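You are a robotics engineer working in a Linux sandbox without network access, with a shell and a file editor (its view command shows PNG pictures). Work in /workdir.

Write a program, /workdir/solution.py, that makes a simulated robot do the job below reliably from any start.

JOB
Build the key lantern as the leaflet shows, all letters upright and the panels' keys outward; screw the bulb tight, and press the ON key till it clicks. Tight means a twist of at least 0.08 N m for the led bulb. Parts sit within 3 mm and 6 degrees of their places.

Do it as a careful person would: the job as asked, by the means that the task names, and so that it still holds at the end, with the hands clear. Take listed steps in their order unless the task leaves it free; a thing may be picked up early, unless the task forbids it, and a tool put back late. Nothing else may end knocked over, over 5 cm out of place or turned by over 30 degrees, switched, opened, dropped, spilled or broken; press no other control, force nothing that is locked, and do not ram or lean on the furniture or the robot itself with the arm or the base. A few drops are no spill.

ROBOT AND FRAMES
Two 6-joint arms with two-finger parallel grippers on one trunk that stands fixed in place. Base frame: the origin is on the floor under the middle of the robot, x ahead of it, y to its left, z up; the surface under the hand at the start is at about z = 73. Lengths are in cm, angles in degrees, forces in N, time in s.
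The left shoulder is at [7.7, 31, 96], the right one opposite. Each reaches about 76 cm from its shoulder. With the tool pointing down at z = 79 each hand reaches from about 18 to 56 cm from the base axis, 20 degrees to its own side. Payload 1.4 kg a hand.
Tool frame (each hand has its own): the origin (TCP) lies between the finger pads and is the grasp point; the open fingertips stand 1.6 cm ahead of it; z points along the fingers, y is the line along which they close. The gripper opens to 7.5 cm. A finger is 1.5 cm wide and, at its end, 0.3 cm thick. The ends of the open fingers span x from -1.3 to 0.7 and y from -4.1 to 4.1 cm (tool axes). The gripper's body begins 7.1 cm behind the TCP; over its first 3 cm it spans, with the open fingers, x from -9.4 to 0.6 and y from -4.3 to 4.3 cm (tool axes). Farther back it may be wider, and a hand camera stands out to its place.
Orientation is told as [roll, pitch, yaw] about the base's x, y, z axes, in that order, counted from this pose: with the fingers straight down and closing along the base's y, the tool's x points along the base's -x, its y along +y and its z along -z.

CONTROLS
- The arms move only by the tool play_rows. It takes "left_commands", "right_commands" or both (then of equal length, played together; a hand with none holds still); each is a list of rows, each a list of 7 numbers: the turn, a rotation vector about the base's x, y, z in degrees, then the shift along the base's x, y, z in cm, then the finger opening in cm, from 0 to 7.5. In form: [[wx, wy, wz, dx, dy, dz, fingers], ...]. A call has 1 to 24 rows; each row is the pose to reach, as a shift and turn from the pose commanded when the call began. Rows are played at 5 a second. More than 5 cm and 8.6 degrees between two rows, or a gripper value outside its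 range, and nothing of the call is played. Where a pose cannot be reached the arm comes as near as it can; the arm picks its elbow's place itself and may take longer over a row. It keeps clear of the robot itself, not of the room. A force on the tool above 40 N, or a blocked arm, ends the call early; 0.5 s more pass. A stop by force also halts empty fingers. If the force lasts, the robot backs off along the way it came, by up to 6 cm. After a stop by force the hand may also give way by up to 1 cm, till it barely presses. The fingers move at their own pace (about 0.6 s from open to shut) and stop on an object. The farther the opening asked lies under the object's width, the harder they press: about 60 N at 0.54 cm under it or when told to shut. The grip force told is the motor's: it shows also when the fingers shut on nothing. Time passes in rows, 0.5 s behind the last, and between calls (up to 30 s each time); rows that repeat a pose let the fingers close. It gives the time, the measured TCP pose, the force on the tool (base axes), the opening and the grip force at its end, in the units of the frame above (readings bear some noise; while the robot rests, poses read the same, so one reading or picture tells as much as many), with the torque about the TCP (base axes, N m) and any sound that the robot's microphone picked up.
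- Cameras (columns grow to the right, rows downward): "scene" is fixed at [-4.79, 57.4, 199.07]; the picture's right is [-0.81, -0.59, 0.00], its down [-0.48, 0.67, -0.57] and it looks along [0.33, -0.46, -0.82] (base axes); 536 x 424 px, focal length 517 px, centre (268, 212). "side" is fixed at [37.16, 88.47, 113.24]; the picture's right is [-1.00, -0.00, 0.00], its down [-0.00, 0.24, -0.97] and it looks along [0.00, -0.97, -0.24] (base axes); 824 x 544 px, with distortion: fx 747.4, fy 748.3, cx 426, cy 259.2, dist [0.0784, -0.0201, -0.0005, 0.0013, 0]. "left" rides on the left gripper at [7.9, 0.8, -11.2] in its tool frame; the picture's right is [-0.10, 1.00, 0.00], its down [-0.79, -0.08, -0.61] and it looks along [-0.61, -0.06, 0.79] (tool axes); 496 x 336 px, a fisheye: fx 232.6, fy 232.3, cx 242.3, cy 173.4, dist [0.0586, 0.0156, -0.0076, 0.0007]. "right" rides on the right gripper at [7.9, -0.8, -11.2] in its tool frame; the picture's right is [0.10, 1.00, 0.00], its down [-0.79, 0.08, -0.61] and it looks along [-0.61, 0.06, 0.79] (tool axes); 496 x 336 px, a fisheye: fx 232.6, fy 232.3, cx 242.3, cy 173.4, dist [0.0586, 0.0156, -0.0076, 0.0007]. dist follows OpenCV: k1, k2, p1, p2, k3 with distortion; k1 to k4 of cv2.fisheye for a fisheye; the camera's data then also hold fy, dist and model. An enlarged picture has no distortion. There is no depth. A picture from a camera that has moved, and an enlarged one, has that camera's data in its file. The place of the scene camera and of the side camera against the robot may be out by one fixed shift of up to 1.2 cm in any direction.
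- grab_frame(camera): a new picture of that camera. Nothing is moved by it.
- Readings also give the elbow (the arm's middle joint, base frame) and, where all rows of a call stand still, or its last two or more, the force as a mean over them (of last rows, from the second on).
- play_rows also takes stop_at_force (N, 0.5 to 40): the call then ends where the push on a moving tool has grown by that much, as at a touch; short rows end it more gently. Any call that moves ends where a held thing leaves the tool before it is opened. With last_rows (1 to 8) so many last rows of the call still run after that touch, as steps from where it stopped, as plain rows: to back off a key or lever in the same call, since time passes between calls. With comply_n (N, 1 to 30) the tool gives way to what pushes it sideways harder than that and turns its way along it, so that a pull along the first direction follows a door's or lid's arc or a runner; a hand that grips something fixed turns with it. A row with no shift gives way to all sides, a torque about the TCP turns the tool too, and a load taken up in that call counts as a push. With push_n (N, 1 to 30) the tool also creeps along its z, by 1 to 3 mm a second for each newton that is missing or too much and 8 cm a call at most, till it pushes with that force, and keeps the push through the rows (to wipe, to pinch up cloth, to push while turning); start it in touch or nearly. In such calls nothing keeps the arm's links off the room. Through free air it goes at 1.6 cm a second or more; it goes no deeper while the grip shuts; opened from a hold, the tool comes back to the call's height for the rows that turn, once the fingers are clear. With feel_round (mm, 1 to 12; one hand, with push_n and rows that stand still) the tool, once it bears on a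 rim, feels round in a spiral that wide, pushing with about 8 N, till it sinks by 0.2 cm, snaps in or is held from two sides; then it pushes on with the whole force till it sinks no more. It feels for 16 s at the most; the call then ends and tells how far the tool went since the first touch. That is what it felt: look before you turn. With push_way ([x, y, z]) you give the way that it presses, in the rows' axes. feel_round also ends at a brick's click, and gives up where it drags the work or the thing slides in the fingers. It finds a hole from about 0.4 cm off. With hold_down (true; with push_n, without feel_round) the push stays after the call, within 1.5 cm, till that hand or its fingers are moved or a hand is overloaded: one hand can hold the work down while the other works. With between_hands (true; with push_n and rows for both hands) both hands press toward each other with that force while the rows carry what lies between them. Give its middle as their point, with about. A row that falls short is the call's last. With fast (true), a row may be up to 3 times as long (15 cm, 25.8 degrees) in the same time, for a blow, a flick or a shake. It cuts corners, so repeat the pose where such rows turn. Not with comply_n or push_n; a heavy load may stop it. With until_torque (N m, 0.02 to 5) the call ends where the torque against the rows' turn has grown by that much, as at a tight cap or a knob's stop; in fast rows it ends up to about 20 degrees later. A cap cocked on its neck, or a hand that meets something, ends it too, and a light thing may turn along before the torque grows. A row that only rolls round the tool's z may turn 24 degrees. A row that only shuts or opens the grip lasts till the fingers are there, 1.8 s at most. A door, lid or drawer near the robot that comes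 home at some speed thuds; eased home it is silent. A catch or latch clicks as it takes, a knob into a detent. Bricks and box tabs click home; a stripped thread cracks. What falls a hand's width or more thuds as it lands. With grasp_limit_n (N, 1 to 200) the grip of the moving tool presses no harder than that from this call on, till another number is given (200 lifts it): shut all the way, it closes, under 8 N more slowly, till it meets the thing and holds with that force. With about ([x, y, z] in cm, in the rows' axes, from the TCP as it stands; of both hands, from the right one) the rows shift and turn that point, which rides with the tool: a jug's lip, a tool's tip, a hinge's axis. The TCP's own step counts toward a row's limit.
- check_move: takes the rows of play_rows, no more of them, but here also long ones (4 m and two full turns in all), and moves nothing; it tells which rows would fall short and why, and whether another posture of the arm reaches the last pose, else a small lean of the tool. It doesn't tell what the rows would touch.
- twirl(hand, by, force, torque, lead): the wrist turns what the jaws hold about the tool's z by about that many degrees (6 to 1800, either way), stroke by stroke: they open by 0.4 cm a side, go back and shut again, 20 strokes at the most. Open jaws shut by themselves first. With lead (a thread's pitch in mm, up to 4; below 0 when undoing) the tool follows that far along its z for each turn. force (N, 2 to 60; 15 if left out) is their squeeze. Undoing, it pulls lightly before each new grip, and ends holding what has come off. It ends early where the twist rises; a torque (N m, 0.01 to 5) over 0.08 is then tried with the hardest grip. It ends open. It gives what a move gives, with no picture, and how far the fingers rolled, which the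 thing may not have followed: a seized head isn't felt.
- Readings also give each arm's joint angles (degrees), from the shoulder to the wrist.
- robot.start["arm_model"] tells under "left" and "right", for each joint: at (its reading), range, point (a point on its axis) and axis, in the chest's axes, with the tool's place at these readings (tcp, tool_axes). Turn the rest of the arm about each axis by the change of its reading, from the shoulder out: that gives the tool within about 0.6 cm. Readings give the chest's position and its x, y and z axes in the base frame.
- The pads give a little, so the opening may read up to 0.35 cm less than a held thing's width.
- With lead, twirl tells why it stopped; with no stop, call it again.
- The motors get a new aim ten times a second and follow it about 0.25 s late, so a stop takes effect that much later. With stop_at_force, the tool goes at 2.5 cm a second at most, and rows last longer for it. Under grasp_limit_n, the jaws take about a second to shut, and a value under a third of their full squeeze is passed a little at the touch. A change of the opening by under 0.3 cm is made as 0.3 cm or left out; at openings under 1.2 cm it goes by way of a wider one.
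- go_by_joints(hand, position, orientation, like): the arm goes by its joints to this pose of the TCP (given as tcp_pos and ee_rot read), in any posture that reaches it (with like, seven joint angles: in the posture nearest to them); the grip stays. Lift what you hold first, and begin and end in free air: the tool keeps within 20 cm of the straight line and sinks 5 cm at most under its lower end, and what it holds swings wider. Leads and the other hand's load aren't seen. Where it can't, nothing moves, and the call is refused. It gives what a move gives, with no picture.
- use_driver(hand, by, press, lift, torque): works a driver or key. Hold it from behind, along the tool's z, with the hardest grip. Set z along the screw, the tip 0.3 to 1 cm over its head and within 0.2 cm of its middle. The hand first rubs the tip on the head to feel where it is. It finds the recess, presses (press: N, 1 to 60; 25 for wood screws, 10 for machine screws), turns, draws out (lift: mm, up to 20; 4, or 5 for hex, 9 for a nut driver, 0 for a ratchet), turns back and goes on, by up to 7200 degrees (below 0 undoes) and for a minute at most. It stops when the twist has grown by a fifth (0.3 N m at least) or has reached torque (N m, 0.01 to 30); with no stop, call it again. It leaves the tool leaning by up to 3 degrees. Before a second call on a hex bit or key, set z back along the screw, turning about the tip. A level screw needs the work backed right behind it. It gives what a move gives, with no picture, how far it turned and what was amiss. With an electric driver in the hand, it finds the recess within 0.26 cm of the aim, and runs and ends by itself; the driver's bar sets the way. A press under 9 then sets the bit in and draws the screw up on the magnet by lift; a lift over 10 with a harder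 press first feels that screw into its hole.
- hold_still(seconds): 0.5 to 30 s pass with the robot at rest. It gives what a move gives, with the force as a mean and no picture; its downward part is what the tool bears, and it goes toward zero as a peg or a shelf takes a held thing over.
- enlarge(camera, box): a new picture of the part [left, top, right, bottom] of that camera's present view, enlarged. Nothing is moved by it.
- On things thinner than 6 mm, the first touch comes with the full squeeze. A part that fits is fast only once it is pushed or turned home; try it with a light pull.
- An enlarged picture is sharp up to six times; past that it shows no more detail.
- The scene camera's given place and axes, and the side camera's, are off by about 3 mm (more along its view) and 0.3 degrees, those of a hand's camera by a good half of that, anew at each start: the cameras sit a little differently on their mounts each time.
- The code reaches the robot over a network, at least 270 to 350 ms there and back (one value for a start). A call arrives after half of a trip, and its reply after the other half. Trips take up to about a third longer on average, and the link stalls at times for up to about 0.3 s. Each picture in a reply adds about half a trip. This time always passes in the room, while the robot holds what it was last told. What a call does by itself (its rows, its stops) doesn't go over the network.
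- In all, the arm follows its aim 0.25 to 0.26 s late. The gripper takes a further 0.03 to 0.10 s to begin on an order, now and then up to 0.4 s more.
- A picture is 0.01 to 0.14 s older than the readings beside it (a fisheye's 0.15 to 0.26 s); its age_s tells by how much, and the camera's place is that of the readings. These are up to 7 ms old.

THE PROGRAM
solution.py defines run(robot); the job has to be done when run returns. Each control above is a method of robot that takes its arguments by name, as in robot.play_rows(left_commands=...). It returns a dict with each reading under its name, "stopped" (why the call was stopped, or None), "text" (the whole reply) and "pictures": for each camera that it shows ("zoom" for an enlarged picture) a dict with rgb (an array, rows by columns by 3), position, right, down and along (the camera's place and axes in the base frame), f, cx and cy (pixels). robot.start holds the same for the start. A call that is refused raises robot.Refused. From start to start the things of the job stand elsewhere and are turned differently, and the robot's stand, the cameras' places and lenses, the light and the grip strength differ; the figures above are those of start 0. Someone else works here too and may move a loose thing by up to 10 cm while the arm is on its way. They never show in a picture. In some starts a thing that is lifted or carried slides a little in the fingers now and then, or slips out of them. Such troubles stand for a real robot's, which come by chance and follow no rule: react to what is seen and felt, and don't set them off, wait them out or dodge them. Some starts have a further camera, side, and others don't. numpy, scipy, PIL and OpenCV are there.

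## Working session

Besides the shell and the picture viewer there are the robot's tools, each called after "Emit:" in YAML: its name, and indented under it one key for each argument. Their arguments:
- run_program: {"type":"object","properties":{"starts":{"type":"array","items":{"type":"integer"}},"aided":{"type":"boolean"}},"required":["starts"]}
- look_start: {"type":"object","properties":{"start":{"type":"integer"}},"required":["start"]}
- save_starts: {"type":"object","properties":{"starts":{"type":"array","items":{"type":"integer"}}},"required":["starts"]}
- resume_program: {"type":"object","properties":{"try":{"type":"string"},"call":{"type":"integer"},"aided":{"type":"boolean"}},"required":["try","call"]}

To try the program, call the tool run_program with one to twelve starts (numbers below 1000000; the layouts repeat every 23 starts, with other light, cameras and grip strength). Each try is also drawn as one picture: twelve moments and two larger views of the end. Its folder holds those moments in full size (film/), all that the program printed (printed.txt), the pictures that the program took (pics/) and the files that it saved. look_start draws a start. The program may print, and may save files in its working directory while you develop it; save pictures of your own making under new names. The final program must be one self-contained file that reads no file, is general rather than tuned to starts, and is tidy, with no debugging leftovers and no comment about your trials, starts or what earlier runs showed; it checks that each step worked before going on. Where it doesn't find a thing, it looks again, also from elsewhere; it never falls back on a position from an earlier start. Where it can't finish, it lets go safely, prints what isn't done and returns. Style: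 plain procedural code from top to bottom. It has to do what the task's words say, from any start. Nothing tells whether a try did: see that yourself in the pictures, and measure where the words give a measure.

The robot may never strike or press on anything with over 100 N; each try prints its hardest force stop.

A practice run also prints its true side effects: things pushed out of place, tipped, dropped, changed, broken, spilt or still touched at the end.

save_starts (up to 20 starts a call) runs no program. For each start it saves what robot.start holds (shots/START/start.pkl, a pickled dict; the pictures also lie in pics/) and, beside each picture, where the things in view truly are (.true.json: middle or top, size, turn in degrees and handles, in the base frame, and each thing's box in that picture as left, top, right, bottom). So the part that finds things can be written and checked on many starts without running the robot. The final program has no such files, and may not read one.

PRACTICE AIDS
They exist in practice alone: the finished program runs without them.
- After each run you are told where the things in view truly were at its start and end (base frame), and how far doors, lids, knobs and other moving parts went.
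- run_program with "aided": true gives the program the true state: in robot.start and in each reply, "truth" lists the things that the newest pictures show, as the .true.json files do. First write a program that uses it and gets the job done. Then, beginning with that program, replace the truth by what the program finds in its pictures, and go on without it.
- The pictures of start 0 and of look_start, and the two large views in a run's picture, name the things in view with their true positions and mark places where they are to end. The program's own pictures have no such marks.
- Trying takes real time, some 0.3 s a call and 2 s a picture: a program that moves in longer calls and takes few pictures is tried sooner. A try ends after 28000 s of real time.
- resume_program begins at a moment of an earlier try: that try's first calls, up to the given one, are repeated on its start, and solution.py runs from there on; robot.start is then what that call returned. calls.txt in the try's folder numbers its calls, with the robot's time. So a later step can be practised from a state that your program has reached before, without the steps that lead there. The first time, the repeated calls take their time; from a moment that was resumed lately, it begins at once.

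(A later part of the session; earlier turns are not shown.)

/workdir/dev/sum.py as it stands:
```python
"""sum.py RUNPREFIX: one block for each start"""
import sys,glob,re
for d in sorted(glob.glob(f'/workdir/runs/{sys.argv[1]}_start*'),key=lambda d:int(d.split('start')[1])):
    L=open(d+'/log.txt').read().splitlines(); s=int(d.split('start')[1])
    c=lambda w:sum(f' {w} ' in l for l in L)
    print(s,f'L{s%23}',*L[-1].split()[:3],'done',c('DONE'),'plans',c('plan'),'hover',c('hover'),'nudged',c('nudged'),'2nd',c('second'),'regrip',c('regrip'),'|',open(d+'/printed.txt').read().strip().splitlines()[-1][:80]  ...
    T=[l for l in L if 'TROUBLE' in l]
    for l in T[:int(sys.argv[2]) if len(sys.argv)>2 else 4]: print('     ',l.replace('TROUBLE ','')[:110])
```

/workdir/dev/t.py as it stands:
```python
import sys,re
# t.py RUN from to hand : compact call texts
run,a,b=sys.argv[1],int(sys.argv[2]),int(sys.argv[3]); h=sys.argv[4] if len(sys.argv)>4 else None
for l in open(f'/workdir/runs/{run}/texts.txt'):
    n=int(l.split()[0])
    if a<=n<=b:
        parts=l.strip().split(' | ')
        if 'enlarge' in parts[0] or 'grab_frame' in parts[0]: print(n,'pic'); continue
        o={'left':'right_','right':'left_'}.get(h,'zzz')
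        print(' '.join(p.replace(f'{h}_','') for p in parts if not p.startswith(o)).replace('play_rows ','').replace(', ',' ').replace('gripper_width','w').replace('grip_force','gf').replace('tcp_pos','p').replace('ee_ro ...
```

Emit:
run_program:
  starts: [7006,7007,7008,7009,7010,7011,7012,7013]
  aided: false

```text
start 7006: the program ran to its end; ended at 1328 s after 679 calls; force stops 0; side effects: none; picture: runs/051_start7006/film.png
truly, at the start (base frame, cm): lantern plinth middle [48.7, -2.9, 75.7], turned 13.0 degrees; frosted tube middle [43.3, 17.3, 77.9], turned 105.0 degrees; corner post middle [53.5, -20.6, 81.1], turned 90.0 degrees; corner post middle [53.5, -26.2, 81.1], turned 0.0 degrees; corner post middle [53.5, -31.8, 81.1], turned 90.0 degrees; corner post middle [53.5, -37.4, 81.1], turned 180.0 degrees; cream key panel middle [35.7, 29.1, 79.4], turned -91.0 degrees; red key panel middle [41.1, 29.0, 79.4], turned -91.0 degrees; cream key panel middle [51.9, 28.7, 79.4], turned -91.0 degrees; red key panel middle [46.5, 28.8, 79.4], turned -91.0 degrees; top frame middle [35.2, -26.5, 74.5], turned 47.0 degrees; lantern roof middle [34.0, -42.8, 75.3], turned 91.0 degrees; led bulb middle [31.6, 18.0, 75.0], turned -161.0 degrees; red keycap middle [59.3, -20.5, 73.9], turned 96.0 degrees; panel board middle [44.4, 23.9, 74.9], turned -91.0 degrees; post board middle [44.8, -29.0, 74.5], turned -90.0 degrees
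truly, at the end (base frame, cm): lantern plinth middle [36.5, 0.9, 75.7], turned 90.0 degrees; frosted tube middle [34.9, 0.9, 80.2], turned 65.0 degrees; corner post middle [39.9, -4.0, 81.3], turned 90.0 degrees; corner post middle [29.9, -4.0, 81.3], turned 0.0 degrees; corner post middle [39.9, 6.0, 81.3], turned 180.0 degrees; corner post middle [29.9, 6.0, 81.3], turned -90.0 degrees; cream key panel middle [29.4, 1.0, 81.7], turned -90.0 degrees; red key panel middle [34.9, 6.5, 81.7], turned -180.0 degrees; cream key panel middle [40.4, 0.9, 81.7], turned 90.0 degrees; red key panel middle [34.9, -4.5, 81.7], turned 0.0 degrees; top frame middle [34.9, 0.9, 88.0], turned 90.0 degrees; lantern roof middle [34.9, 0.9, 89.5], turned -180.0 degrees; led bulb middle [34.9, 0.9, 79.9], turned 154.0 degrees; red keycap middle [43.4, 1.0, 77.4], turned 91.0 degrees; post board middle [44.8, -29.0, 74.5], turned -90.0 degrees; panel board middle [44.4, 23.9, 74.9], turned -91.0 degrees
cpu 122 placed 13

start 7007: the program ran to its end; ended at 166 s after 86 calls; force stops 0; side effects: none; picture: runs/051_start7007/film.png
truly, at the start (base frame, cm): lantern plinth middle [50.0, -10.5, 75.7], turned 100.0 degrees; frosted tube middle [60.8, 4.6, 75.4], turned 88.0 degrees; corner post middle [57.5, -35.3, 81.1], turned 86.0 degrees; corner post middle [57.1, -40.9, 81.1], turned -4.0 degrees; corner post middle [56.7, -46.5, 81.1], turned 86.0 degrees; corner post middle [56.3, -52.1, 81.1], turned 176.0 degrees; cream key panel middle [37.2, 22.6, 79.4], turned -99.0 degrees; red key panel middle [42.6, 21.8, 79.4], turned -99.0 degrees; cream key panel middle [53.2, 20.2, 79.4], turned -99.0 degrees; red key panel middle [47.9, 21.0, 79.4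], turned -99.0 degrees; top frame middle [37.7, -32.8, 74.4], turned -14.0 degrees; lantern roof middle [40.0, -55.5, 75.5], turned 118.0 degrees; led bulb middle [34.5, 7.5, 75.3], turned -95.0 degrees; red keycap middle [49.3, -44.6, 74.6], turned 118.0 degrees; post board middle [48.2, -43.1, 74.5], turned -94.0 degrees; panel board middle [45.1, 16.4, 74.9], turned -99.0 degrees
truly, at the end (base frame, cm): lantern plinth middle [50.0, -10.5, 75.7], turned 100.0 degrees; frosted tube middle [60.8, 4.6, 75.4], turned 88.0 degrees; corner post middle [57.5, -35.3, 81.1], turned 86.0 degrees; corner post middle [57.1, -40.9, 81.1], turned -4.0 degrees; corner post middle [56.7, -46.5, 81.1], turned 86.0 degrees; corner post middle [56.3, -52.1, 81.1], turned 176.0 degrees; cream key panel middle [37.2, 22.6, 79.4], turned -99.0 degrees; red key panel middle [42.6, 21.8, 79.4], turned -99.0 degrees; cream key panel middle [53.2, 20.2, 79.4], turned -99.0 degrees; red key panel middle [47.9, 21.0, 79.4], turned -99.0 degrees; top frame middle [37.7, -32.8, 74.4], turned -14.0 degrees; lantern roof middle [40.0, -55.5, 75.5], turned 118.0 degrees; led bulb middle [34.5, 7.5, 75.3], turned -95.0 degrees; red keycap middle [49.3, -44.6, 74.6], turned 118.0 degrees; post board middle [48.2, -43.1, 74.5], turned -94.0 degrees
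the right arm was stopped: stopped in row 15 (right hand): the arm was blocked; the commanded pose is now the measured one
cpu 26 placed 0

start 7008: the program ran to its end; ended at 1708 s after 835 calls; force stops 0; side effects: none; picture: runs/051_start7008/film.png
truly, at the start (base frame, cm): lantern plinth middle [49.1, -5.2, 75.7], turned 175.0 degrees; frosted tube middle [42.6, 18.6, 77.9], turned 59.0 degrees; corner post middle [53.5, -25.6, 81.1], turned 90.0 degrees; corner post middle [53.5, -31.2, 81.1], turned 0.0 degrees; corner post middle [53.5, -36.8, 81.1], turned 90.0 degrees; corner post middle [53.5, -42.4, 81.1], turned 180.0 degrees; cream key panel middle [36.8, 29.2, 79.4], turned -94.0 degrees; red key panel middle [42.1, 28.9, 79.4], turned -94.0 degrees; cream key panel middle [52.9, 28.2, 79.4], turned -94.0 degrees; red key panel middle [47.5, 28.5, 79.4], turned -94.0 degrees; top frame middle [36.4, -22.8, 74.5], turned -95.0 degrees; lantern roof middle [33.8, -47.5, 75.4], turned 12.0 degrees; led bulb middle [56.5, 43.0, 74.4], turned -56.0 degrees; red keycap middle [52.8, -48.7, 73.9], turned -77.0 degrees; post board middle [44.8, -34.0, 74.5], turned -90.0 degrees; panel board middle [45.2, 23.7, 74.9], turned -94.0 degrees
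truly, at the end (base frame, cm): lantern plinth middle [37.2, 1.9, 75.7], turned 96.0 degrees; frosted tube middle [35.5, 1.7, 80.2], turned -177.0 degrees; corner post middle [40.0, 7.2, 81.3], turned -174.0 degrees; corner post middle [31.1, -3.8, 81.3], turned 6.0 degrees; corner post middle [41.0, -2.8, 81.4], turned 96.0 degrees; corner post middle [30.1, 6.2, 81.3], turned -84.0 degrees; cream key panel middle [41.0, 2.2, 81.7], turned 96.0 degrees; red key panel middle [35.0, 7.2, 81.7], turned -174.0 degrees; cream key panel middle [30.1, 1.1, 81.7], turned -84.0 degrees; red key panel middle [36.1, -3.8, 81.7], turned 6.0 degrees; top frame middle [35.5, 1.7, 88.0], turned 6.0 degrees; lantern roof middle [35.6, 1.6, 89.6], turned -174.0 degrees; led bulb middle [35.6, 1.7, 79.9], turned -85.0 degrees; red keycap middle [44.0, 2.6, 77.4], turned 95.0 degrees; post board middle [44.8, -34.0, 74.5], turned -90.0 degrees; panel board middle [45.2, 23.7, 74.9], turned -94.0 degrees
cpu 189 placed 13

start 7009: the program ran to its end; ended at 1360 s after 681 calls; force stops 0; side effects: none; picture: runs/051_start7009/film.png
truly, at the start (base frame, cm): lantern plinth middle [47.5, -3.7, 75.7], turned -137.0 degrees; frosted tube middle [53.6, 18.8, 77.9], turned 98.0 degrees; corner post middle [53.3, -23.4, 81.1], turned 101.0 degrees; corner post middle [54.4, -28.9, 81.1], turned 11.0 degrees; corner post middle [55.5, -34.4, 81.1], turned 101.0 degrees; corner post middle [56.6, -39.8, 81.1], turned -169.0 degrees; cream key panel middle [37.4, 33.4, 79.4], turned -106.0 degrees; red key panel middle [42.6, 31.9, 79.4], turned -106.0 degrees; cream key panel middle [53.0, 28.9, 79.4], turned -106.0 degrees; red key panel middle [47.8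, 30.4, 79.4], turned -106.0 degrees; top frame middle [36.4, -25.1, 74.5], turned 11.0 degrees; lantern roof middle [32.9, -47.3, 75.1], turned -9.0 degrees; led bulb middle [32.6, 19.0, 75.3], turned -57.0 degrees; red keycap middle [50.2, -25.7, 74.6], turned -62.0 degrees; post board middle [46.4, -33.3, 74.5], turned -79.0 degrees; panel board middle [44.4, 26.1, 74.9], turned -106.0 degrees
truly, at the end (base frame, cm): lantern plinth middle [36.0, 1.2, 75.7], turned -177.0 degrees; frosted tube middle [36.1, -0.5, 80.2], turned 60.0 degrees; corner post middle [41.4, -5.1, 81.4], turned 93.0 degrees; corner post middle [31.4, -5.7, 81.4], turned 3.0 degrees; corner post middle [40.8, 4.9, 81.4], turned -177.0 degrees; corner post middle [30.8, 4.3, 81.4], turned -87.0 degrees; cream key panel middle [35.8, 5.1, 81.7], turned -177.0 degrees; red key panel middle [41.6, -0.1, 81.7], turned 93.0 degrees; cream key panel middle [36.4, -5.9, 81.7], turned 4.0 degrees; red key panel middle [30.6, -0.7, 81.7], turned -86.0 degrees; top frame middle [36.1, -0.4, 88.0], turned 93.0 degrees; lantern roof middle [36.0, -0.4, 89.6], turned -87.0 degrees; led bulb middle [36.1, -0.4, 79.9], turned -123.0 degrees; red keycap middle [35.6, 8.1, 77.4], turned -177.0 degrees; post board middle [46.4, -33.3, 74.5], turned -79.0 degrees; panel board middle [44.4, 26.1, 74.9], turned -106.0 degrees
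cpu 125 placed 13

start 7010: the program ran to its end; ended at 1372 s after 700 calls; force stops 0; side effects: none; picture: runs/051_start7010/film.png
truly, at the start (base frame, cm): lantern plinth middle [47.0, 4.5, 75.7], turned -138.0 degrees; frosted tube middle [46.5, 23.8, 77.9], turned -128.0 degrees; corner post middle [52.4, -16.4, 81.1], turned 87.0 degrees; corner post middle [52.1, -22.0, 81.1], turned -3.0 degrees; corner post middle [51.9, -27.6, 81.1], turned 87.0 degrees; corner post middle [51.6, -33.2, 81.1], turned 177.0 degrees; cream key panel middle [38.5, 40.3, 79.4], turned -89.0 degrees; red key panel middle [43.9, 40.4, 79.4], turned -89.0 degrees; cream key panel middle [54.7, 40.5, 79.4], turned -89.0 degrees; red key panel middle [49.3, 40.4, 79.4], turned -89.0 degrees; top frame middle [41.5, -16.3, 74.5], turned -175.0 degrees; lantern roof middle [31.3, -35.7, 75.5], turned -47.0 degrees; led bulb middle [32.2, 17.1, 74.4], turned 13.0 degrees; red keycap middle [43.8, -38.6, 73.9], turned 96.0 degrees; post board middle [43.3, -24.4, 74.5], turned -93.0 degrees; panel board middle [47.3, 35.4, 74.9], turned -89.0 degrees
truly, at the end (base frame, cm): lantern plinth middle [36.5, 4.9, 75.7], turned 91.0 degrees; frosted tube middle [34.9, 4.8, 80.2], turned 7.0 degrees; corner post middle [40.0, 0.0, 81.3], turned 91.0 degrees; corner post middle [30.0, -0.2, 81.3], turned 1.0 degrees; corner post middle [39.8, 10.0, 81.3], turned -179.0 degrees; corner post middle [29.8, 9.8, 81.3], turned -89.0 degrees; cream key panel middle [29.4, 4.8, 81.7], turned -89.0 degrees; red key panel middle [34.8, 10.4, 81.7], turned -179.0 degrees; cream key panel middle [40.4, 5.0, 81.7], turned 91.0 degrees; red key panel middle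 [35.0, -0.6, 81.7], turned 1.0 degrees; top frame middle [34.9, 4.9, 88.0], turned -179.0 degrees; lantern roof middle [34.8, 4.9, 89.5], turned 91.0 degrees; led bulb middle [34.9, 4.9, 79.9], turned 14.0 degrees; red keycap middle [43.4, 5.1, 77.4], turned 91.0 degrees; panel board middle [47.2, 35.4, 74.9], turned -89.0 degrees; post board middle [43.3, -24.4, 74.5], turned -93.0 degrees
cpu 123 placed 13

start 7011: the program ran to its end; ended at 1652 s after 810 calls; force stops 0; side effects: none; picture: runs/051_start7011/film.png
truly, at the start (base frame, cm): lantern plinth middle [50.1, -12.6, 75.7], turned -2.0 degrees; frosted tube middle [55.1, 6.1, 77.9], turned -34.0 degrees; corner post middle [54.1, -34.9, 81.1], turned 96.0 degrees; corner post middle [54.6, -40.5, 81.1], turned 6.0 degrees; corner post middle [55.2, -46.1, 81.1], turned 96.0 degrees; corner post middle [55.7, -51.6, 81.1], turned -174.0 degrees; cream key panel middle [36.0, 18.0, 79.4], turned -90.0 degrees; red key panel middle [41.4, 18.0, 79.4], turned -90.0 degrees; cream key panel middle [52.2, 18.0, 79.4], turned -90.0 degrees; red key panel middle [46.8, 18.0, 79.4], turned -90.0 degrees; top frame middle [42.7, -33.5, 74.5], turned -30.0 degrees; lantern roof middle [44.2, -56.1, 75.5], turned -129.0 degrees; led bulb middle [65.4, 19.3, 74.4], turned -140.0 degrees; red keycap middle [57.7, -55.4, 74.6], turned 161.0 degrees; post board middle [46.2, -44.1, 74.5], turned -84.0 degrees; panel board middle [44.8, 13.0, 74.9], turned -90.0 degrees
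truly, at the end (base frame, cm): lantern plinth middle [38.3, -8.4, 75.7], turned -93.0 degrees; frosted tube middle [39.9, -8.6, 80.2], turned -51.0 degrees; corner post middle [35.2, -3.2, 81.3], turned -94.0 degrees; corner post middle [34.6, -13.2, 81.3], turned -3.0 degrees; corner post middle [44.6, -13.9, 81.3], turned 86.0 degrees; corner post middle [45.2, -3.8, 81.3], turned 176.0 degrees; cream key panel middle [34.4, -8.2, 81.7], turned -94.0 degrees; red key panel middle [40.2, -3.0, 81.7], turned 177.0 degrees; cream key panel middle [45.4, -8.9, 81.7], turned 86.0 degrees; red key panel middle [39.5, -14.0, 81.7], turned -4.0 degrees; top frame middle [39.9, -8.6, 88.0], turned 87.0 degrees; lantern roof middle [39.8, -8.5, 89.5], turned -93.0 degrees; red keycap middle [31.5, -8.0, 77.4], turned -94.0 degrees; post board middle [46.1, -44.3, 74.5], turned -85.0 degrees
cpu 151 placed 13

start 7012: the program ran to its end; ended at 1400 s after 716 calls; force stops 0; side effects: none; picture: runs/051_start7012/film.png
truly, at the start (base frame, cm): lantern plinth middle [50.7, 2.6, 75.7], turned -126.0 degrees; frosted tube middle [55.8, 22.5, 77.9], turned 158.0 degrees; corner post middle [58.2, -19.4, 81.1], turned 94.0 degrees; corner post middle [58.6, -25.0, 81.1], turned 4.0 degrees; corner post middle [59.0, -30.5, 81.1], turned 94.0 degrees; corner post middle [59.5, -36.1, 81.1], turned -176.0 degrees; cream key panel middle [41.3, 36.9, 79.4], turned -90.0 degrees; red key panel middle [46.7, 36.9, 79.4], turned -90.0 degrees; cream key panel middle [57.5, 37.0, 79.4], turned -90.0 degrees; red key panel middle [52.1, 36.9, 79.4], turned -90.0 degrees; top frame middle [45.3, -17.6, 74.5], turned -175.0 degrees; lantern roof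 middle [42.0, -38.7, 75.5], turned -101.0 degrees; led bulb middle [45.2, 21.7, 75.3], turned 147.0 degrees; red keycap middle [49.9, -31.0, 74.6], turned -178.0 degrees; post board middle [50.2, -28.4, 74.5], turned -86.0 degrees; panel board middle [50.1, 31.9, 74.9], turned -90.0 degrees
truly, at the end (base frame, cm): lantern plinth middle [43.3, 6.8, 75.7], turned -80.0 degrees; frosted tube middle [44.9, 7.1, 80.2], turned 166.0 degrees; corner post middle [48.9, 12.9, 81.4], turned -170.0 degrees; corner post middle [40.8, 1.2, 81.3], turned 10.0 degrees; corner post middle [50.7, 3.0, 81.3], turned 100.0 degrees; corner post middle [39.0, 11.1, 81.3], turned -80.0 degrees; cream key panel middle [39.4, 6.1, 81.7], turned -80.0 degrees; red key panel middle [45.8, 1.6, 81.7], turned 10.0 degrees; cream key panel middle [50.3, 8.0, 81.7], turned 100.0 degrees; red key panel middle [43.9, 12.5, 81.7], turned -170.0 degrees; top frame middle [44.9, 7.0, 88.0], turned -80.0 degrees; lantern roof middle [44.8, 7.0, 89.6], turned -80.0 degrees; led bulb middle [44.9, 7.0, 79.9], turned -119.0 degrees; red keycap middle [36.5, 5.6, 77.4], turned -80.0 degrees; panel board middle [50.1, 32.0, 74.9], turned -91.0 degrees; post board middle [50.2, -28.4, 74.5], turned -86.0 degrees
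cpu 127 placed 13

start 7013: the program ran to its end; ended at 1289 s after 628 calls; force stops 0; side effects: none; picture: runs/051_start7013/film.png
truly, at the start (base frame, cm): lantern plinth middle [43.9, 4.9, 75.7], turned -87.0 degrees; frosted tube middle [33.9, 22.7, 77.9], turned 34.0 degrees; corner post middle [49.4, -18.6, 81.1], turned 90.0 degrees; corner post middle [49.4, -24.2, 81.1], turned 0.0 degrees; corner post middle [49.4, -29.8, 81.1], turned 90.0 degrees; corner post middle [49.5, -35.4, 81.1], turned -180.0 degrees; cream key panel middle [32.4, 35.7, 79.4], turned -97.0 degrees; red key panel middle [37.7, 35.0, 79.4], turned -97.0 degrees; cream key panel middle [48.5, 33.7, 79.4], turned -97.0 degrees; red key panel middle [43.1, 34.4, 79.4], turned -97.0 degrees; top frame middle [37.7, -16.1, 74.5], turned -148.0 degrees; lantern roof middle [28.2, -39.7, 75.5], turned 18.0 degrees; led bulb middle [49.8, 23.9, 75.3], turned -141.0 degrees; red keycap middle [47.8, -42.7, 73.7], turned 146.0 degrees; panel board middle [40.5, 29.7, 74.9], turned -97.0 degrees; post board middle [40.7, -27.1, 74.5], turned -90.0 degrees
truly, at the end (base frame, cm): lantern plinth middle [32.7, 4.7, 75.7], turned -93.0 degrees; frosted tube middle [34.3, 4.7, 80.2], turned 154.0 degrees; corner post middle [39.6, 9.4, 81.4], turned 177.0 degrees; corner post middle [29.1, -0.1, 81.4], turned -3.0 degrees; corner post middle [39.1, -0.6, 81.4], turned 87.0 degrees; corner post middle [29.5, 9.9, 81.4], turned -93.0 degrees; cream key panel middle [39.8, 4.4, 81.7], turned 87.0 degrees; red key panel middle [34.5, 10.2, 81.7], turned 177.0 degrees; cream key panel middle [28.8, 4.9, 81.7], turned -93.0 degrees; red key panel middle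 [34.0, -0.8, 81.7], turned -3.0 degrees; top frame middle [34.3, 4.6, 88.0], turned -93.0 degrees; lantern roof middle [34.3, 4.6, 89.6], turned -93.0 degrees; red keycap middle [25.8, 5.0, 77.4], turned -93.0 degrees; panel board middle [40.3, 29.7, 74.9], turned -97.0 degrees; post board middle [40.7, -27.1, 74.5], turned -90.0 degrees
cpu 110 placed 13
```

```bash
cd /workdir; python3 dev/sum.py 051; tail -42 runs/051_start7007/log.txt | cut -c1-190; python3 dev/t.py 051_start7007 55 86 right
```

```text
7006 L14 418 c678 t=1322 done 15 plans 16 hover 14 nudged 2 2nd 6 regrip 0 | cpu 122 placed 13
7007 L15 49 c85 t=161 done 0 plans 0 hover 0 nudged 0 2nd 0 regrip 0 | cpu 26 placed 0
        9 c17 t=30 plinth the right arm was stopped: stopped in row 24 (right hand): the arm was blocked; the comman
       16 c32 t=64 plinth the right arm was stopped: stopped in row 4 (right hand): the arm was blocked; the command
       33 c57 t=110 plinth the right arm was stopped: stopped in row 2 (right hand): the arm was blocked; the comman
       34 c60 t=117 plinth the right arm was stopped: stopped in row 18 (right hand): the arm was blocked; the comma
7008 L16 500 c834 t=1701 done 15 plans 21 hover 13 nudged 2 2nd 5 regrip 0 | cpu 189 placed 13
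       42 c77 t=162 plinth the right arm was stopped: stopped in row 4 (right hand): the held thing left the tool; t
       92 c174 t=353 keycap the keycap is not as it was
      111 c200 t=425 keycap the post 2 has been moved
      462 c771 t=1583 frame the right arm was stopped: stopped in row 4 (right hand): the held thing left the tool; 
7009 L17 413 c680 t=1354 done 15 plans 16 hover 14 nudged 2 2nd 6 regrip 1 | cpu 125 placed 13
7010 L18 428 c699 t=1366 done 15 plans 18 hover 14 nudged 2 2nd 7 regrip 0 | cpu 123 placed 13
      271 c461 t=905 panel 1 the left arm was stopped: stopped in row 5 (left hand): the held thing left the tool; t
      381 c615 t=1208 frame the right arm was stopped: stopped in row 4 (right hand): the held thing left the tool; 
      391 c638 t=1253 frame the right arm was stopped: stopped in row 4 (right hand): the held thing left the tool; 
7011 L19 486 c809 t=1646 done 15 plans 17 hover 15 nudged 5 2nd 7 regrip 1 | cpu 151 placed 13
7012 L20 435 c714 t=1391 done 15 plans 16 hover 15 nudged 4 2nd 8 regrip 0 | cpu 127 placed 13
      119 c209 t=418 bulb the post 1 has been moved
7013 L21 382 c627 t=1282 done 15 plans 15 hover 13 nudged 1 2nd 7 regrip 0 | cpu 110 placed 13
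  8 c14 t=21 wide right 
  9 c17 t=30 TROUBLE plinth the right arm was stopped: stopped in row 24 (right hand): the arm was blocked; the commanded pose is now the measured one
 10 c19 t=36 identify plinth [  0.36 -17.51   0.  ]
 11 c21 t=40 identify plinth [ 0.91 76.15  0.  ]
 12 c23 t=44 wide right 
 13 c24 t=44 identify panel board [0.51 3.83 0.  ]
 14 c26 t=49 wide right 
 15 c28 t=53 wide right 
 16 c32 t=64 TROUBLE plinth the right arm was stopped: stopped in row 4 (right hand): the arm was blocked; the commanded pose is now the measured one
 17 c34 t=68 identify plinth [  0.24 -37.66   0.  ]
 18 c36 t=73 identify plinth [ 0.85 74.58  0.  ]
 19 c38 t=78 wide right 
 20 c39 t=78 identify panel board [0.49 2.73 0.  ]
 21 c41 t=82 wide right 
 22 c42 t=82 identify panel board [  0.8  226.02   0.  ]
 23 c43 t=82 identify keycap [0.82 7.23 1.  ]
 24 c44 t=82 identify bulb [ 0.26 -2.01  0.  ]
 25 c45 t=82 identify tube [ 0.26 -5.8   0.  ]
 26 c46 t=82 identify frame [ 0.79 42.59  0.  ]
 27 c47 t=82 identify roof [ 0.75 25.    0.  ]
 28 c49 t=94 wide right 
 29 c50 t=94 identify bulb [ 0.41 -0.44  1.  ]
 30 c51 t=94 identify bulb [ 0.12 -4.22  0.  ]
 31 c52 t=94 identify tube [ 0.31 -4.38  0.  ]
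 32 c53 t=94 identify tube [0.53 4.37 0.  ]
 33 c57 t=110 TROUBLE plinth the right arm was stopped: stopped in row 2 (right hand): the arm was blocked; the commanded pose is now the measured one
 34 c60 t=117 TROUBLE plinth the right arm was stopped: stopped in row 18 (right hand): the arm was blocked; the commanded pose is now the measured one
 35 c62 t=119 identify plinth [ 0.82 68.27  0.  ]
 36 c64 t=123 wide right 
 37 c65 t=123 identify bulb [0.81 2.97 1.  ]
 38 c67 t=128 wide right 
 39 c68 t=128 identify bulb [ 0.1  -3.81  0.  ]
 40 c69 t=128 identify bulb [ 0.31 -1.92  0.  ]
 41 c70 t=128 identify tube [ 0.27 -6.92  0.  ]
 42 c71 t=128 identify tube [ 0.21 -7.92  0.  ]
 43 c73 t=138 wide right 
 44 c74 t=138 identify bulb [ 0.34 -1.62  0.  ]
 45 c76 t=138 identify bulb [ 0.34 -1.62  1.  ]
 46 c77 t=138 identify tube [ 0.41 -1.58  0.  ]
 47 c78 t=138 identify tube [ 0.34 -4.88  0.  ]
 48 c82 t=154 TROUBLE plinth the right arm was stopped: stopped in row 4 (right hand): the arm was blocked; the commanded pose is now the measured one
 49 c85 t=161 TROUBLE plinth the right arm was stopped: stopped in row 15 (right hand): the arm was blocked; the commanded pose is now the measured one
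55 {} [2] t: 107.8 p: [48.47 -3.56 95.48] r: [2.3 -15.7 32.2] force: [0.6 0.7 0.7] mean force: [1.96 1.19 -0.22] torque: [-0.01 0.01 -0.02] w: 7.49 gf: 0.1 right joints allow a turn about the tool's z of: [120.0 -120.0] stops so far: 3 stopped in row 2 (right 
56 go_by_joints {'hand': 'left' 'position': [21.430014442017935 48.363825819980974 100.05590792551459] 'orientation': [-0.3835265853868778 -12.599113165367886 50.50369855865311]} [] t: 108.8 p: [48.46 -3.57 95.48] r: [2.3 -15.7 32.2] force: [0.2 0.4 1.3] torqu
57 go_by_joints {'hand': 'right' 'position': [48.4531681107161 -3.591136015316299 95.48476672772242] 'orientation': [2.2963117569018827 -15.673476006902296 32.22058576591845]} [] t: 109.9 p: [48.5 -3.51 95.64] r: [2.3 -16.0 32.3] force: [0.6 0.9 0.6] torque: [
58 {} [18] t: 115.2 p: [45.62 -13.82 96.46] r: [-19.4 1.1 69.4] force: [-0.9 -1.2 -1.2] mean force: [-0.52 -0.83 -0.38] torque: [0.02 -0.06 0.03] w: 7.49 gf: 0.1 right joints allow a turn about the tool's z of: [160.0 -80.0] stops so far: 4 stopped in row 18 (
59 go_by_joints {'hand': 'left' 'position': [21.430014442017935 48.363825819980974 100.05590792551459] 'orientation': [-0.3835265853868778 -12.599113165367886 50.50369855865311]} [] t: 116.2 p: [45.71 -13.79 96.52] r: [-19.5 1.0 69.4] force: [-1.7 -1.6 -1.1] t
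60 go_by_joints {'hand': 'right' 'position': [45.716283600645724 -13.790811993954524 96.52542156757343] 'orientation': [-19.50849837148332 0.9347527839708059 69.36956267377795]} [] t: 117.3 p: [45.24 -14.13 95.87] r: [-18.7 2.1 69.3] force: [-1.9 -0.6 -1.5] to
61 {} [5] t: 119.4 p: [42.14 -14.66 97.23] r: [-12.5 3.4 75.2] force: [0.4 0.0 -1.2] mean force: [0.62 0.17 -0.68] torque: [0.02 -0.03 -0.01] w: 7.49 gf: 0.1 right joints allow a turn about the tool's z of: [170.0 -70.0] stops so far: 4
62 pic
63 {} [11] t: 123.3 p: [26.08 -19.19 98.4] r: [1.8 4.3 28.4] force: [1.1 1.6 0.7] mean force: [1.46 0.79 0.58] torque: [0.0 -0.01 0.02] w: 7.49 gf: 0.0 right joints allow a turn about the tool's z of: [120.0 -120.0] stops so far: 4
64 pic
65 pic
66 {} [9] t: 128.2 p: [27.87 -32.56 98.24] r: [-0.2 3.4 -11.4] force: [1.8 -0.6 1.2] mean force: [1.72 -0.52 0.67] torque: [-0.01 0.07 0.0] w: 7.49 gf: 0.1 right joints allow a turn about the tool's z of: [120.0 -130.0] stops so far: 4
67 pic
68 pic
69 pic
70 pic
71 pic
72 {} [13] t: 137.9 p: [50.37 -37.92 96.1] r: [1.4 -6.2 -12.6] force: [3.8 -1.4 0.9] mean force: [0.93 -0.01 0.25] torque: [-0.03 0.0 -0.03] w: 7.49 gf: 0.0 right joints allow a turn about the tool's z of: [120.0 -120.0] stops so far: 4
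73 pic
74 pic
75 pic
76 pic
77 pic
78 pic
79 {} [24] t: 149.7 p: [48.4 -3.8 94.54] r: [2.4 -14.2 32.5] force: [1.0 1.5 -0.6] mean force: [0.22 0.46 -0.07] torque: [-0.01 0.03 0.0] w: 7.49 gf: 0.0 right joints allow a turn about the tool's z of: [120.0 -120.0] stops so far: 4
80 {} [4] t: 151.8 p: [48.22 -3.85 94.3] r: [2.4 -13.6 32.5] force: [1.3 0.4 -0.8] mean force: [0.69 0.8 -0.09] torque: [-0.05 0.01 -0.02] w: 7.49 gf: 0.0 right joints allow a turn about the tool's z of: [120.0 -120.0] stops so far: 5 stopped in row 4 (right h
81 go_by_joints {'hand': 'left' 'position': [21.43001111430219 48.35882722665486 100.05590661433823] 'orientation': [-0.3835265038285089 -12.599116216317254 50.50369855833064]} [] t: 152.9 p: [48.59 -3.62 94.65] r: [2.4 -14.9 32.5] force: [1.6 2.2 -0.2] torque
82 go_by_joints {'hand': 'right' 'position': [48.57249772597442 -3.6184216606729906 94.63540771906082] 'orientation': [2.4015536300630886 -14.88404398830173 32.52506109405951]} [] t: 154.0 p: [48.62 -3.56 94.64] r: [2.3 -15.1 32.6] force: [1.3 0.7 -0.6] torque
83 {} [15] t: 158.6 p: [42.35 -13.88 98.98] r: [-8.4 -3.0 60.8] force: [-3.7 -1.4 -2.1] mean force: [-0.75 0.13 -0.33] torque: [0.03 -0.03 -0.02] w: 7.49 gf: 0.0 right joints allow a turn about the tool's z of: [150.0 -80.0] stops so far: 6 stopped in row 15 (
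84 go_by_joints {'hand': 'left' 'position': [21.42501593878554 48.36382811505294 100.05590662728244] 'orientation': [-0.3835260709477142 -12.59912709873793 50.55369852505757]} [] t: 159.6 p: [42.15 -13.99 99.01] r: [-8.1 -2.5 60.8] force: [-1.6 -1.4 -0.8] torq
85 go_by_joints {'hand': 'right' 'position': [42.155376109899315 -14.004803948520511 99.02344476717289] 'orientation': [-8.10036225372341 -2.535729427829351 60.73438570795901]} [] t: 160.7 p: [41.89 -14.1 98.67] r: [-7.7 -1.9 60.8] force: [-2.0 -2.7 -1.3] torq
86 {} [19] t: 165.4 p: [22.8 -45.1 99.88] r: [0.8 -5.5 -51.2] force: [1.3 -1.1 0.9] mean force: [1.12 -1.12 0.7] torque: [-0.04 -0.01 -0.01] w: 7.49 gf: 0.2 right joints allow a turn about the tool's z of: [110.0 -130.0] stops so far: 6
```

View /workdir/runs/051_start7007/film.png

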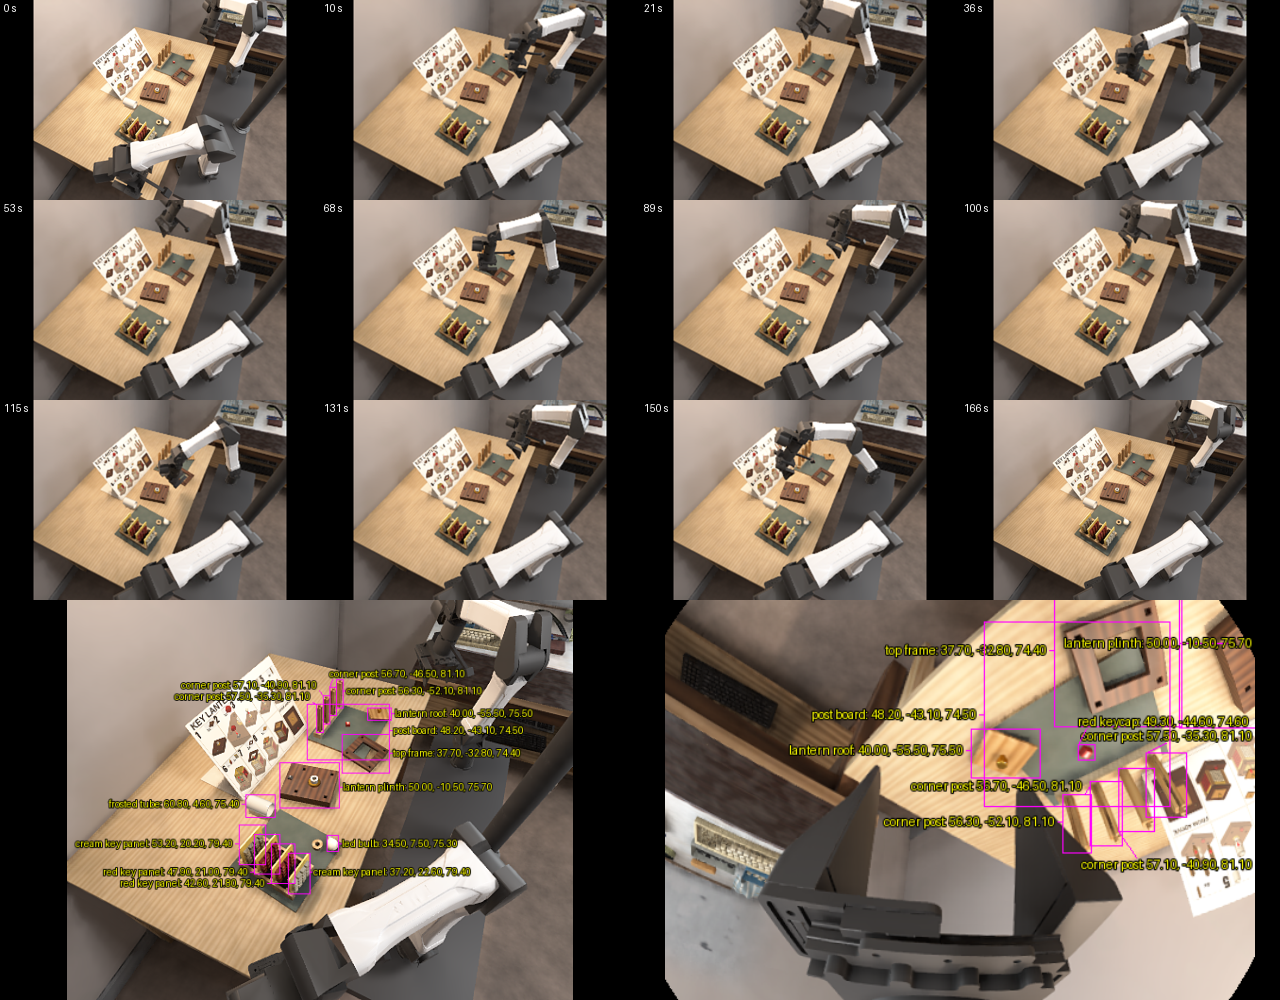

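```bash
cd /workdir; grep -E "^(15|17|30|55|58|79|80|83) " runs/051_start7007/texts.txt | cut -c1-1100; sed -n 78,82p runs/051_start7007/calls.txt | cut -c1-600; sed -n '/^def fingers/,$p' src/50*; sed -n 1,25p src/60*
```

```text
15 play_rows {} [24] t: 28.2 | left_tcp_pos: [21.44, 48.37, 100.04] | left_ee_rot: [-0.4, -12.6, 50.5] | left_force: [-0.1, 0.2, 0.9] | left_torque: [0.0, -0.03, 0.03] | left_gripper_width: 7.49 | left_grip_force: 0.2 | right_tcp_pos: [48.0, -4.05, 95.15] | right_ee_rot: [1.8, -14.0, 35.5] | right_force: [2.8, 0.3, -1.2] | right_torque: [0.0, 0.0, 0.0] | right_gripper_width: 7.49 | right_grip_force: 0.0 | right joints allow a turn about the tool's z of: [120.0, -110.0] | stops so far: 1 | stopped in row 24 (right hand): the arm was blocked; the commanded pose is now the measured one
17 go_by_joints {'hand': 'right', 'position': [48.17514981780295, -3.9559637439816755, 95.78320482071987], 'orientation': [1.6762710097963098, -15.133351837611372, 35.47536261613313]} [] t: 30.4 | left_tcp_pos: [21.44, 48.37, 100.04] | left_ee_rot: [-0.4, -12.6, 50.5] | left_force: [-0.3, 1.0, -0.5] | left_torque: [0.0, -0.02, -0.01] | left_gripper_width: 7.49 | left_grip_force: 0.2 | right_tcp_pos: [48.55, -3.72, 96.56] | right_ee_rot: [1.5, -17.0, 35.6] | right_force: [-0.1, 0.3, 0.2] | right_torque: [0.0, 0.0, 0.02] | right_gripper_width: 7.49 | right_grip_force: 0.0 | stops so far: 1
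30 play_rows {} [4] t: 62.0 | left_tcp_pos: [21.43, 48.37, 100.04] | left_ee_rot: [-0.4, -12.6, 50.5] | left_force: [-0.9, -0.2, -0.1] | left_mean force: [0.13, 0.12, 0.02] | left_torque: [0.01, -0.01, -0.04] | left_gripper_width: 7.49 | left_grip_force: 0.1 | right_tcp_pos: [48.5, -3.63, 95.35] | right_ee_rot: [2.4, -15.5, 32.2] | right_force: [1.1, 1.1, 0.0] | right_mean force: [1.19, 0.79, -0.11] | right_torque: [-0.02, -0.02, -0.01] | right_gripper_width: 7.49 | right_grip_force: 0.0 | right joints allow a turn about the tool's z of: [120.0, -120.0] | stops so far: 2 | stopped in row 4 (right hand): the arm was blocked; the commanded pose is now the measured one
55 play_rows {} [2] t: 107.8 | left_tcp_pos: [21.43, 48.38, 100.04] | left_ee_rot: [-0.4, -12.6, 50.5] | left_force: [0.0, 0.0, -0.5] | left_mean force: [0.29, -0.06, 0.22] | left_torque: [0.01, 0.01, -0.02] | left_gripper_width: 7.49 | left_grip_force: 0.1 | right_tcp_pos: [48.47, -3.56, 95.48] | right_ee_rot: [2.3, -15.7, 32.2] | right_force: [0.6, 0.7, 0.7] | right_mean force: [1.96, 1.19, -0.22] | right_torque: [-0.01, 0.01, -0.02] | right_gripper_width: 7.49 | right_grip_force: 0.1 | right joints allow a turn about the tool's z of: [120.0, -120.0] | stops so far: 3 | stopped in row 2 (right hand): the arm was blocked; the commanded pose is now the measured one
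58 play_rows {} [18] t: 115.2 | left_tcp_pos: [21.43, 48.38, 100.04] | left_ee_rot: [-0.4, -12.6, 50.5] | left_force: [0.6, -0.2, 0.0] | left_mean force: [-0.22, -0.21, 0.14] | left_torque: [0.0, -0.02, 0.01] | left_gripper_width: 7.49 | left_grip_force: 0.1 | right_tcp_pos: [45.62, -13.82, 96.46] | right_ee_rot: [-19.4, 1.1, 69.4] | right_force: [-0.9, -1.2, -1.2] | right_mean force: [-0.52, -0.83, -0.38] | right_torque: [0.02, -0.06, 0.03] | right_gripper_width: 7.49 | right_grip_force: 0.1 | right joints allow a turn about the tool's z of: [160.0, -80.0] | stops so far: 4 | stopped in row 18 (right hand): the arm was blocked; the commanded pose is now the measured one
79 play_rows {} [24] t: 149.7 | left_tcp_pos: [21.43, 48.38, 100.04] | left_ee_rot: [-0.4, -12.6, 50.6] | left_force: [0.3, 0.6, -0.1] | left_mean force: [0.07, 0.37, 0.06] | left_torque: [0.0, -0.02, 0.01] | left_gripper_width: 7.49 | left_grip_force: 0.0 | right_tcp_pos: [48.4, -3.8, 94.54] | right_ee_rot: [2.4, -14.2, 32.5] | right_force: [1.0, 1.5, -0.6] | right_mean force: [0.22, 0.46, -0.07] | right_torque: [-0.01, 0.03, 0.0] | right_gripper_width: 7.49 | right_grip_force: 0.0 | right joints allow a turn about the tool's z of: [120.0, -120.0] | stops so far: 4
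80 play_rows {} [4] t: 151.8 | left_tcp_pos: [21.43, 48.37, 100.04] | left_ee_rot: [-0.4, -12.6, 50.5] | left_force: [0.0, -0.4, 0.0] | left_mean force: [-0.17, 0.04, 0.03] | left_torque: [-0.02, -0.02, 0.03] | left_gripper_width: 7.49 | left_grip_force: 0.1 | right_tcp_pos: [48.22, -3.85, 94.3] | right_ee_rot: [2.4, -13.6, 32.5] | right_force: [1.3, 0.4, -0.8] | right_mean force: [0.69, 0.8, -0.09] | right_torque: [-0.05, 0.01, -0.02] | right_gripper_width: 7.49 | right_grip_force: 0.0 | right joints allow a turn about the tool's z of: [120.0, -120.0] | stops so far: 5 | stopped in row 4 (right hand): the arm was blocked; the commanded pose is now the measured one
83 play_rows {} [15] t: 158.6 | left_tcp_pos: [21.42, 48.38, 100.04] | left_ee_rot: [-0.4, -12.6, 50.6] | left_force: [-0.4, 0.2, 0.0] | left_mean force: [-0.03, 0.07, 0.0] | left_torque: [-0.04, -0.02, -0.02] | left_gripper_width: 7.49 | left_grip_force: 0.1 | right_tcp_pos: [42.35, -13.88, 98.98] | right_ee_rot: [-8.4, -3.0, 60.8] | right_force: [-3.7, -1.4, -2.1] | right_mean force: [-0.75, 0.13, -0.33] | right_torque: [0.03, -0.03, -0.02] | right_gripper_width: 7.49 | right_grip_force: 0.0 | right joints allow a turn about the tool's z of: [150.0, -80.0] | stops so far: 6 | stopped in row 15 (right hand): the arm was blocked; the commanded pose is now the measured one
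78 143.4 s enlarge
79 149.7 s play_rows
80 151.8 s play_rows
81 152.9 s go_by_joints
82 154.0 s go_by_joints
def fingers(hand, opening, force=200):
    """Moves the fingers alone, with the arm relaxed, until they are there or press on something."""
    arm = world.arms[hand]
    for _ in range(3):
        play(hand, [arm.read + arm.lag.mean(0)] * 4, opening, grasp_limit_n=force)
        if abs(arm.width - arm.opening) < 0.3 or world.notes["reply"][f"{hand}_grip_force"] > 0.7 * min(force, 30):
            break


def camera_pose(picture):
    pose = shift(*picture["position"])
    pose[:3, :3] = Rotation.from_matrix(np.array([picture[key] for key in ("right", "down", "along")]).T).as_matrix()
    return pose


def station(hand, far, bearing, pitch, height=98.0):
    """A posture above the table from which the camera looks down and outward."""
    pose = shift(*SHOULDER[:2], height) @ turn(z=bearing) @ shift(far) @ turn(y=-pitch) @ DOWN
    return reach(hand, MIRROR[hand] @ pose @ MIRROR[hand])[0]


def first_doubt(hand):
    """The covariance of an arm's errors. They leave the tool's position nearly right in the middle of its range."""
    joints = station(hand, 40, -10, 0, 80)
    moves = (adjoint(shift(*-forward(hand, joints)[:3, 3])) @ jacobian(hand, joints))[3:]
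    ties = np.eye(21)
    ties[18:, :12] = -np.c_[moves, moves * gravity(joints)]
    spread = np.r_[0.7, 0.7, 0.7, 3, 3, 3, np.full(6, 0.7), SLACK, np.full(3, 0.4)]
    return ties * spread ** 2 @ ties.T


def wake_up(robot):
    world.robot, world.covariance = robot, np.zeros((SIZE, SIZE))
    world.notes.update(heard="", moved=[], tried=[])
    for hand in HANDS:
        joints, lens = read_joints(robot.start, hand), robot.start["pictures"][hand]
        mount = inverse(forward(hand, joints)) @ camera_pose(lens)
        world.arms[hand] = SimpleNamespace(read=joints, aim=joints, side=np.zeros(6), lag=np.array([FRICTION, -FRICTION]),
                                           opening=7.5, width=7.5, mount=mount, lens=lens, table=BRIGHT_TABLE)
        world.errors[hand] = np.zeros(21)
        world.covariance[SLOTS[hand], SLOTS[hand]] = first_doubt(hand)
        assume(CAMERAS[hand], hand, mount, 0.25, 0.16)
    take_charge()

# ---------------------------------------------------------------- matching edges

def project(lens, points):
    """Pixels for points in the camera's frame."""
    flat = points[..., :2] / np.maximum(points[..., 2:], 0.1)
    if lens.get("model") == "fisheye":
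        radius = norm(points[..., :2], axis=-1, keepdims=True) + 1e-9
        angle = np.arctan2(radius, points[..., 2:])
        flat = points[..., :2] / radius * angle * np.polyval([*lens["dist"][::-1], 1], angle ** 2)
    return flat * (lens["f"], lens.get("fy", lens["f"])) + (lens["cx"], lens["cy"])


def photograph(hand, target=None, radius=None):
    """A picture from a hand's camera, once that is still: all of its view, or a ball round a target enlarged."""
    arm = world.arms[hand]
    for _ in range(3):
        if target is None:
            picture = world.robot.grab_frame(camera=hand)["pictures"][hand]
        else:
            point, size = carry(inverse(where(CAMERAS[hand])), [target])[0], np.array(arm.lens["rgb"].shape[1::-1])
            half = np.clip(arm.lens["f"] * np.arctan(radius / norm(point)), 42, 130)
            middle = np.clip(project(arm.lens, point), half, size - half)
            box = np.r_[middle - half, middle + half].tolist()
            picture = world.robot.enlarge(camera=hand, box=box)["pictures"]["zoom"]
```

```bash
cd /workdir; grep -l "arm was blocked" runs/*/texts.txt | while read f; do echo $f $(grep -c "arm was blocked" $f); done; sed -n 1,200p dev/lib.py
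```

```text
runs/023_start0/texts.txt 1
runs/035_start142/texts.txt 1
runs/036_start153/texts.txt 1
runs/036_start155/texts.txt 2
runs/043_start406/texts.txt 1
runs/051_start7007/texts.txt 6
"""Loads the program's parts into this module, with drawing helpers for development."""
import glob as _glob, os, sys, time, pickle, json
from PIL import Image
for _f in sorted(_glob.glob(os.environ.get('SRC','/workdir/src')+'/*.py')): exec(compile(open(_f).read(),_f,'exec'),globals())
np.set_printoptions(precision=2,suppress=True,linewidth=220)
def overlay(view,names=None,k=1.5):
    im=cv2.resize(view['rgb'],None,fx=k,fy=k,interpolation=cv2.INTER_CUBIC)
    for n in names or things():
        P,D,_=edge_samples(view,n)
        if not len(P): continue
        at,no,_=imaged(view,in_camera(view,n),P,D); off,sure=nearest_edges(view,at,no,3)
        for u,nn,o,s in zip(at,no,off,sure):
            t=nn[::-1]*(1,-1)*1.5
            cv2.line(im,tuple(int(v) for v in ((u-t)*k-.5)*16),tuple(int(v) for v in ((u+t)*k-.5)*16),(0,255,0) if s>.4 and abs(o)<1.5 else (0,80,255),1,cv2.LINE_AA,4)
    return im
def sheet(ims,cols=3,path='/workdir/m.png',labels=None):
    h=max(m.shape[0] for m in ims); w=max(m.shape[1] for m in ims); W=np.zeros((h*((len(ims)+cols-1)//cols),w*min(cols,len(ims)),3),np.uint8)
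    for i,m in enumerate(ims):
        W[i//cols*h:i//cols*h+m.shape[0],i%cols*w:i%cols*w+m.shape[1]]=m
        if labels: cv2.putText(W,str(labels[i]),(i%cols*w+3,i//cols*h+14),0,.5,(0,255,255),1,cv2.LINE_AA)
    Image.fromarray(W).save(path)
def remake(v):
    return {**v,'image':cv2.GaussianBlur(8*np.sqrt(v['rgb'].astype(np.float32)+4),(0,0),1.0),'maps':{}}
def slim(v): return {k:x for k,x in v.items() if k not in('image','maps','colours')}
def state():
    import copy
    arms={h:{k:(v if k!='lens' else {**v,'rgb':np.broadcast_to(np.uint8(0),v['rgb'].shape[:2]+(0,))}) for k,v in vars(a).items()} for h,a in world.arms.items()}
    return copy.deepcopy((snapshot(),arms,world.placed,{k:v for k,v in world.notes.items() if k!='reply'}))
def set_state(s):
    import copy
    s=copy.deepcopy(s)
    if np.shape(s[0][2]['left'])==(3,6):
        k=np.r_[0:18,21:39,42:SIZE]; C=np.zeros((SIZE,SIZE)); C[np.ix_(k,k)]=s[0][3]; s=((s[0][0],s[0][1],{h:np.r_[e.ravel(),0,0,0] for h,e in s[0][2].items()},C),*s[1:])
    restore(s[0]); world.arms={h:SimpleNamespace(**a) for h,a in s[1].items()}; world.placed=s[2]; world.notes={"tried":[],"askew":False,"moved":[],"heard":"",**s[3]}
TRUE={'plinth':'plinth','post board':'post board','panel board':'panel board','keycap':'keycap','bulb':'bulb','tube':'tube','frame':'frame','roof':'roof'}
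def layout_truth(s):
    th=[]
    for s2 in (s%23,s%23+23):
        for f in _glob.glob(f'/workdir/shots/{s2}/pics/*.true.json'):
            for t in json.load(open(f))['things']:
                if not any(u['name']==t['name'] and norm(np.subtract(u['centre'],t['centre']))<2 for u in th): th.append(t)
    return th
MID={'plinth':(0,-1.6,-.5),'post board':(0,0,.6),'panel board':(0,0,1.0),'keycap':(0,0,.68),'frame':(0,0,.6),'roof':(0,0,.85),'tube':(0,0,0),'bulb':(0,0,-1.1),'post':(0,0,5.15),'panel':(0,-.5,5.5)}
def mid(n): return carry(where(n),[MID.get(n) or MID[n.split()[0]]])[0]
def true_pose(n,t): return shift(*t['centre'])@turn(z=t['yaw'])@shift(*-np.array(MID.get(n) or MID[n.split()[0]]))
LOG=[]
def report(tag,name=None,view=None,info=None):
    """development log: every call of report() is stripped from the final program"""
    r=world.notes.get('reply',{}); LOG.append((f'{tag} {name}',slim(view) if view else None,state(),info,r.get('t'),r.get('truth')))
    with open('log.txt','a') as f: print('%3d c%s t=%.0f'%(len(LOG)-1,world.notes.get('calls'),r.get('t',0)),tag,name or '',np.array(info) if isinstance(info,list) and info and isinstance(info[0],float) else info if info is not None else '',file=f)
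    with open('log.stream','ab') as f: pickle.dump(LOG[-1],f)
    LOG[-1]=None
def read_log(run):
    out=[]
    with open(f'/workdir/runs/{run}/log.stream','rb') as f:
        while True:
            try: out.append(pickle.load(f))
            except Exception: return out
class Counted:
    """the robot, counting calls as calls.txt does"""
    def __init__(s,r,n=0): s.__dict__.update(r=r,n=n,start=r.start,Refused=r.Refused)
    def __getattr__(s,k):
        def f(**a):
            s.n+=1; world.notes['calls']=s.n; r=getattr(s.r,k)(**a)
            with open('texts.txt','a') as o: print(s.n,k,{x:y for x,y in a.items() if 'commands' not in x},[len(y) for x,y in a.items() if 'commands' in x],' | '.join(l for l in r.get('text','').split('\n') if not any(w in l for w in('joint angles','elbow','chest','truth')))[:900],file=o)
            return r
        return f
def begin(robot):
    """wakes up, or takes the state of an earlier run (resume.txt: 'run logindex') when resumed"""
    if robot.start['t']<0.5: wake_up(Counted(robot)); return False
    for line in open('/workdir/resume.txt'):
        run,i=line.split()
        if run.split('start')[1]==os.getcwd().split('start')[1].split('_')[0]: break
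    e=read_log(run)[int(i)]; set_state(e[2]); world.notes.setdefault("heard",""); world.notes.setdefault("moved",[]); world.notes["red"]=PANELS[1:3]; world.robot=Counted(robot,world.notes['calls']); world.notes['reply']=robot.start
    return True
```

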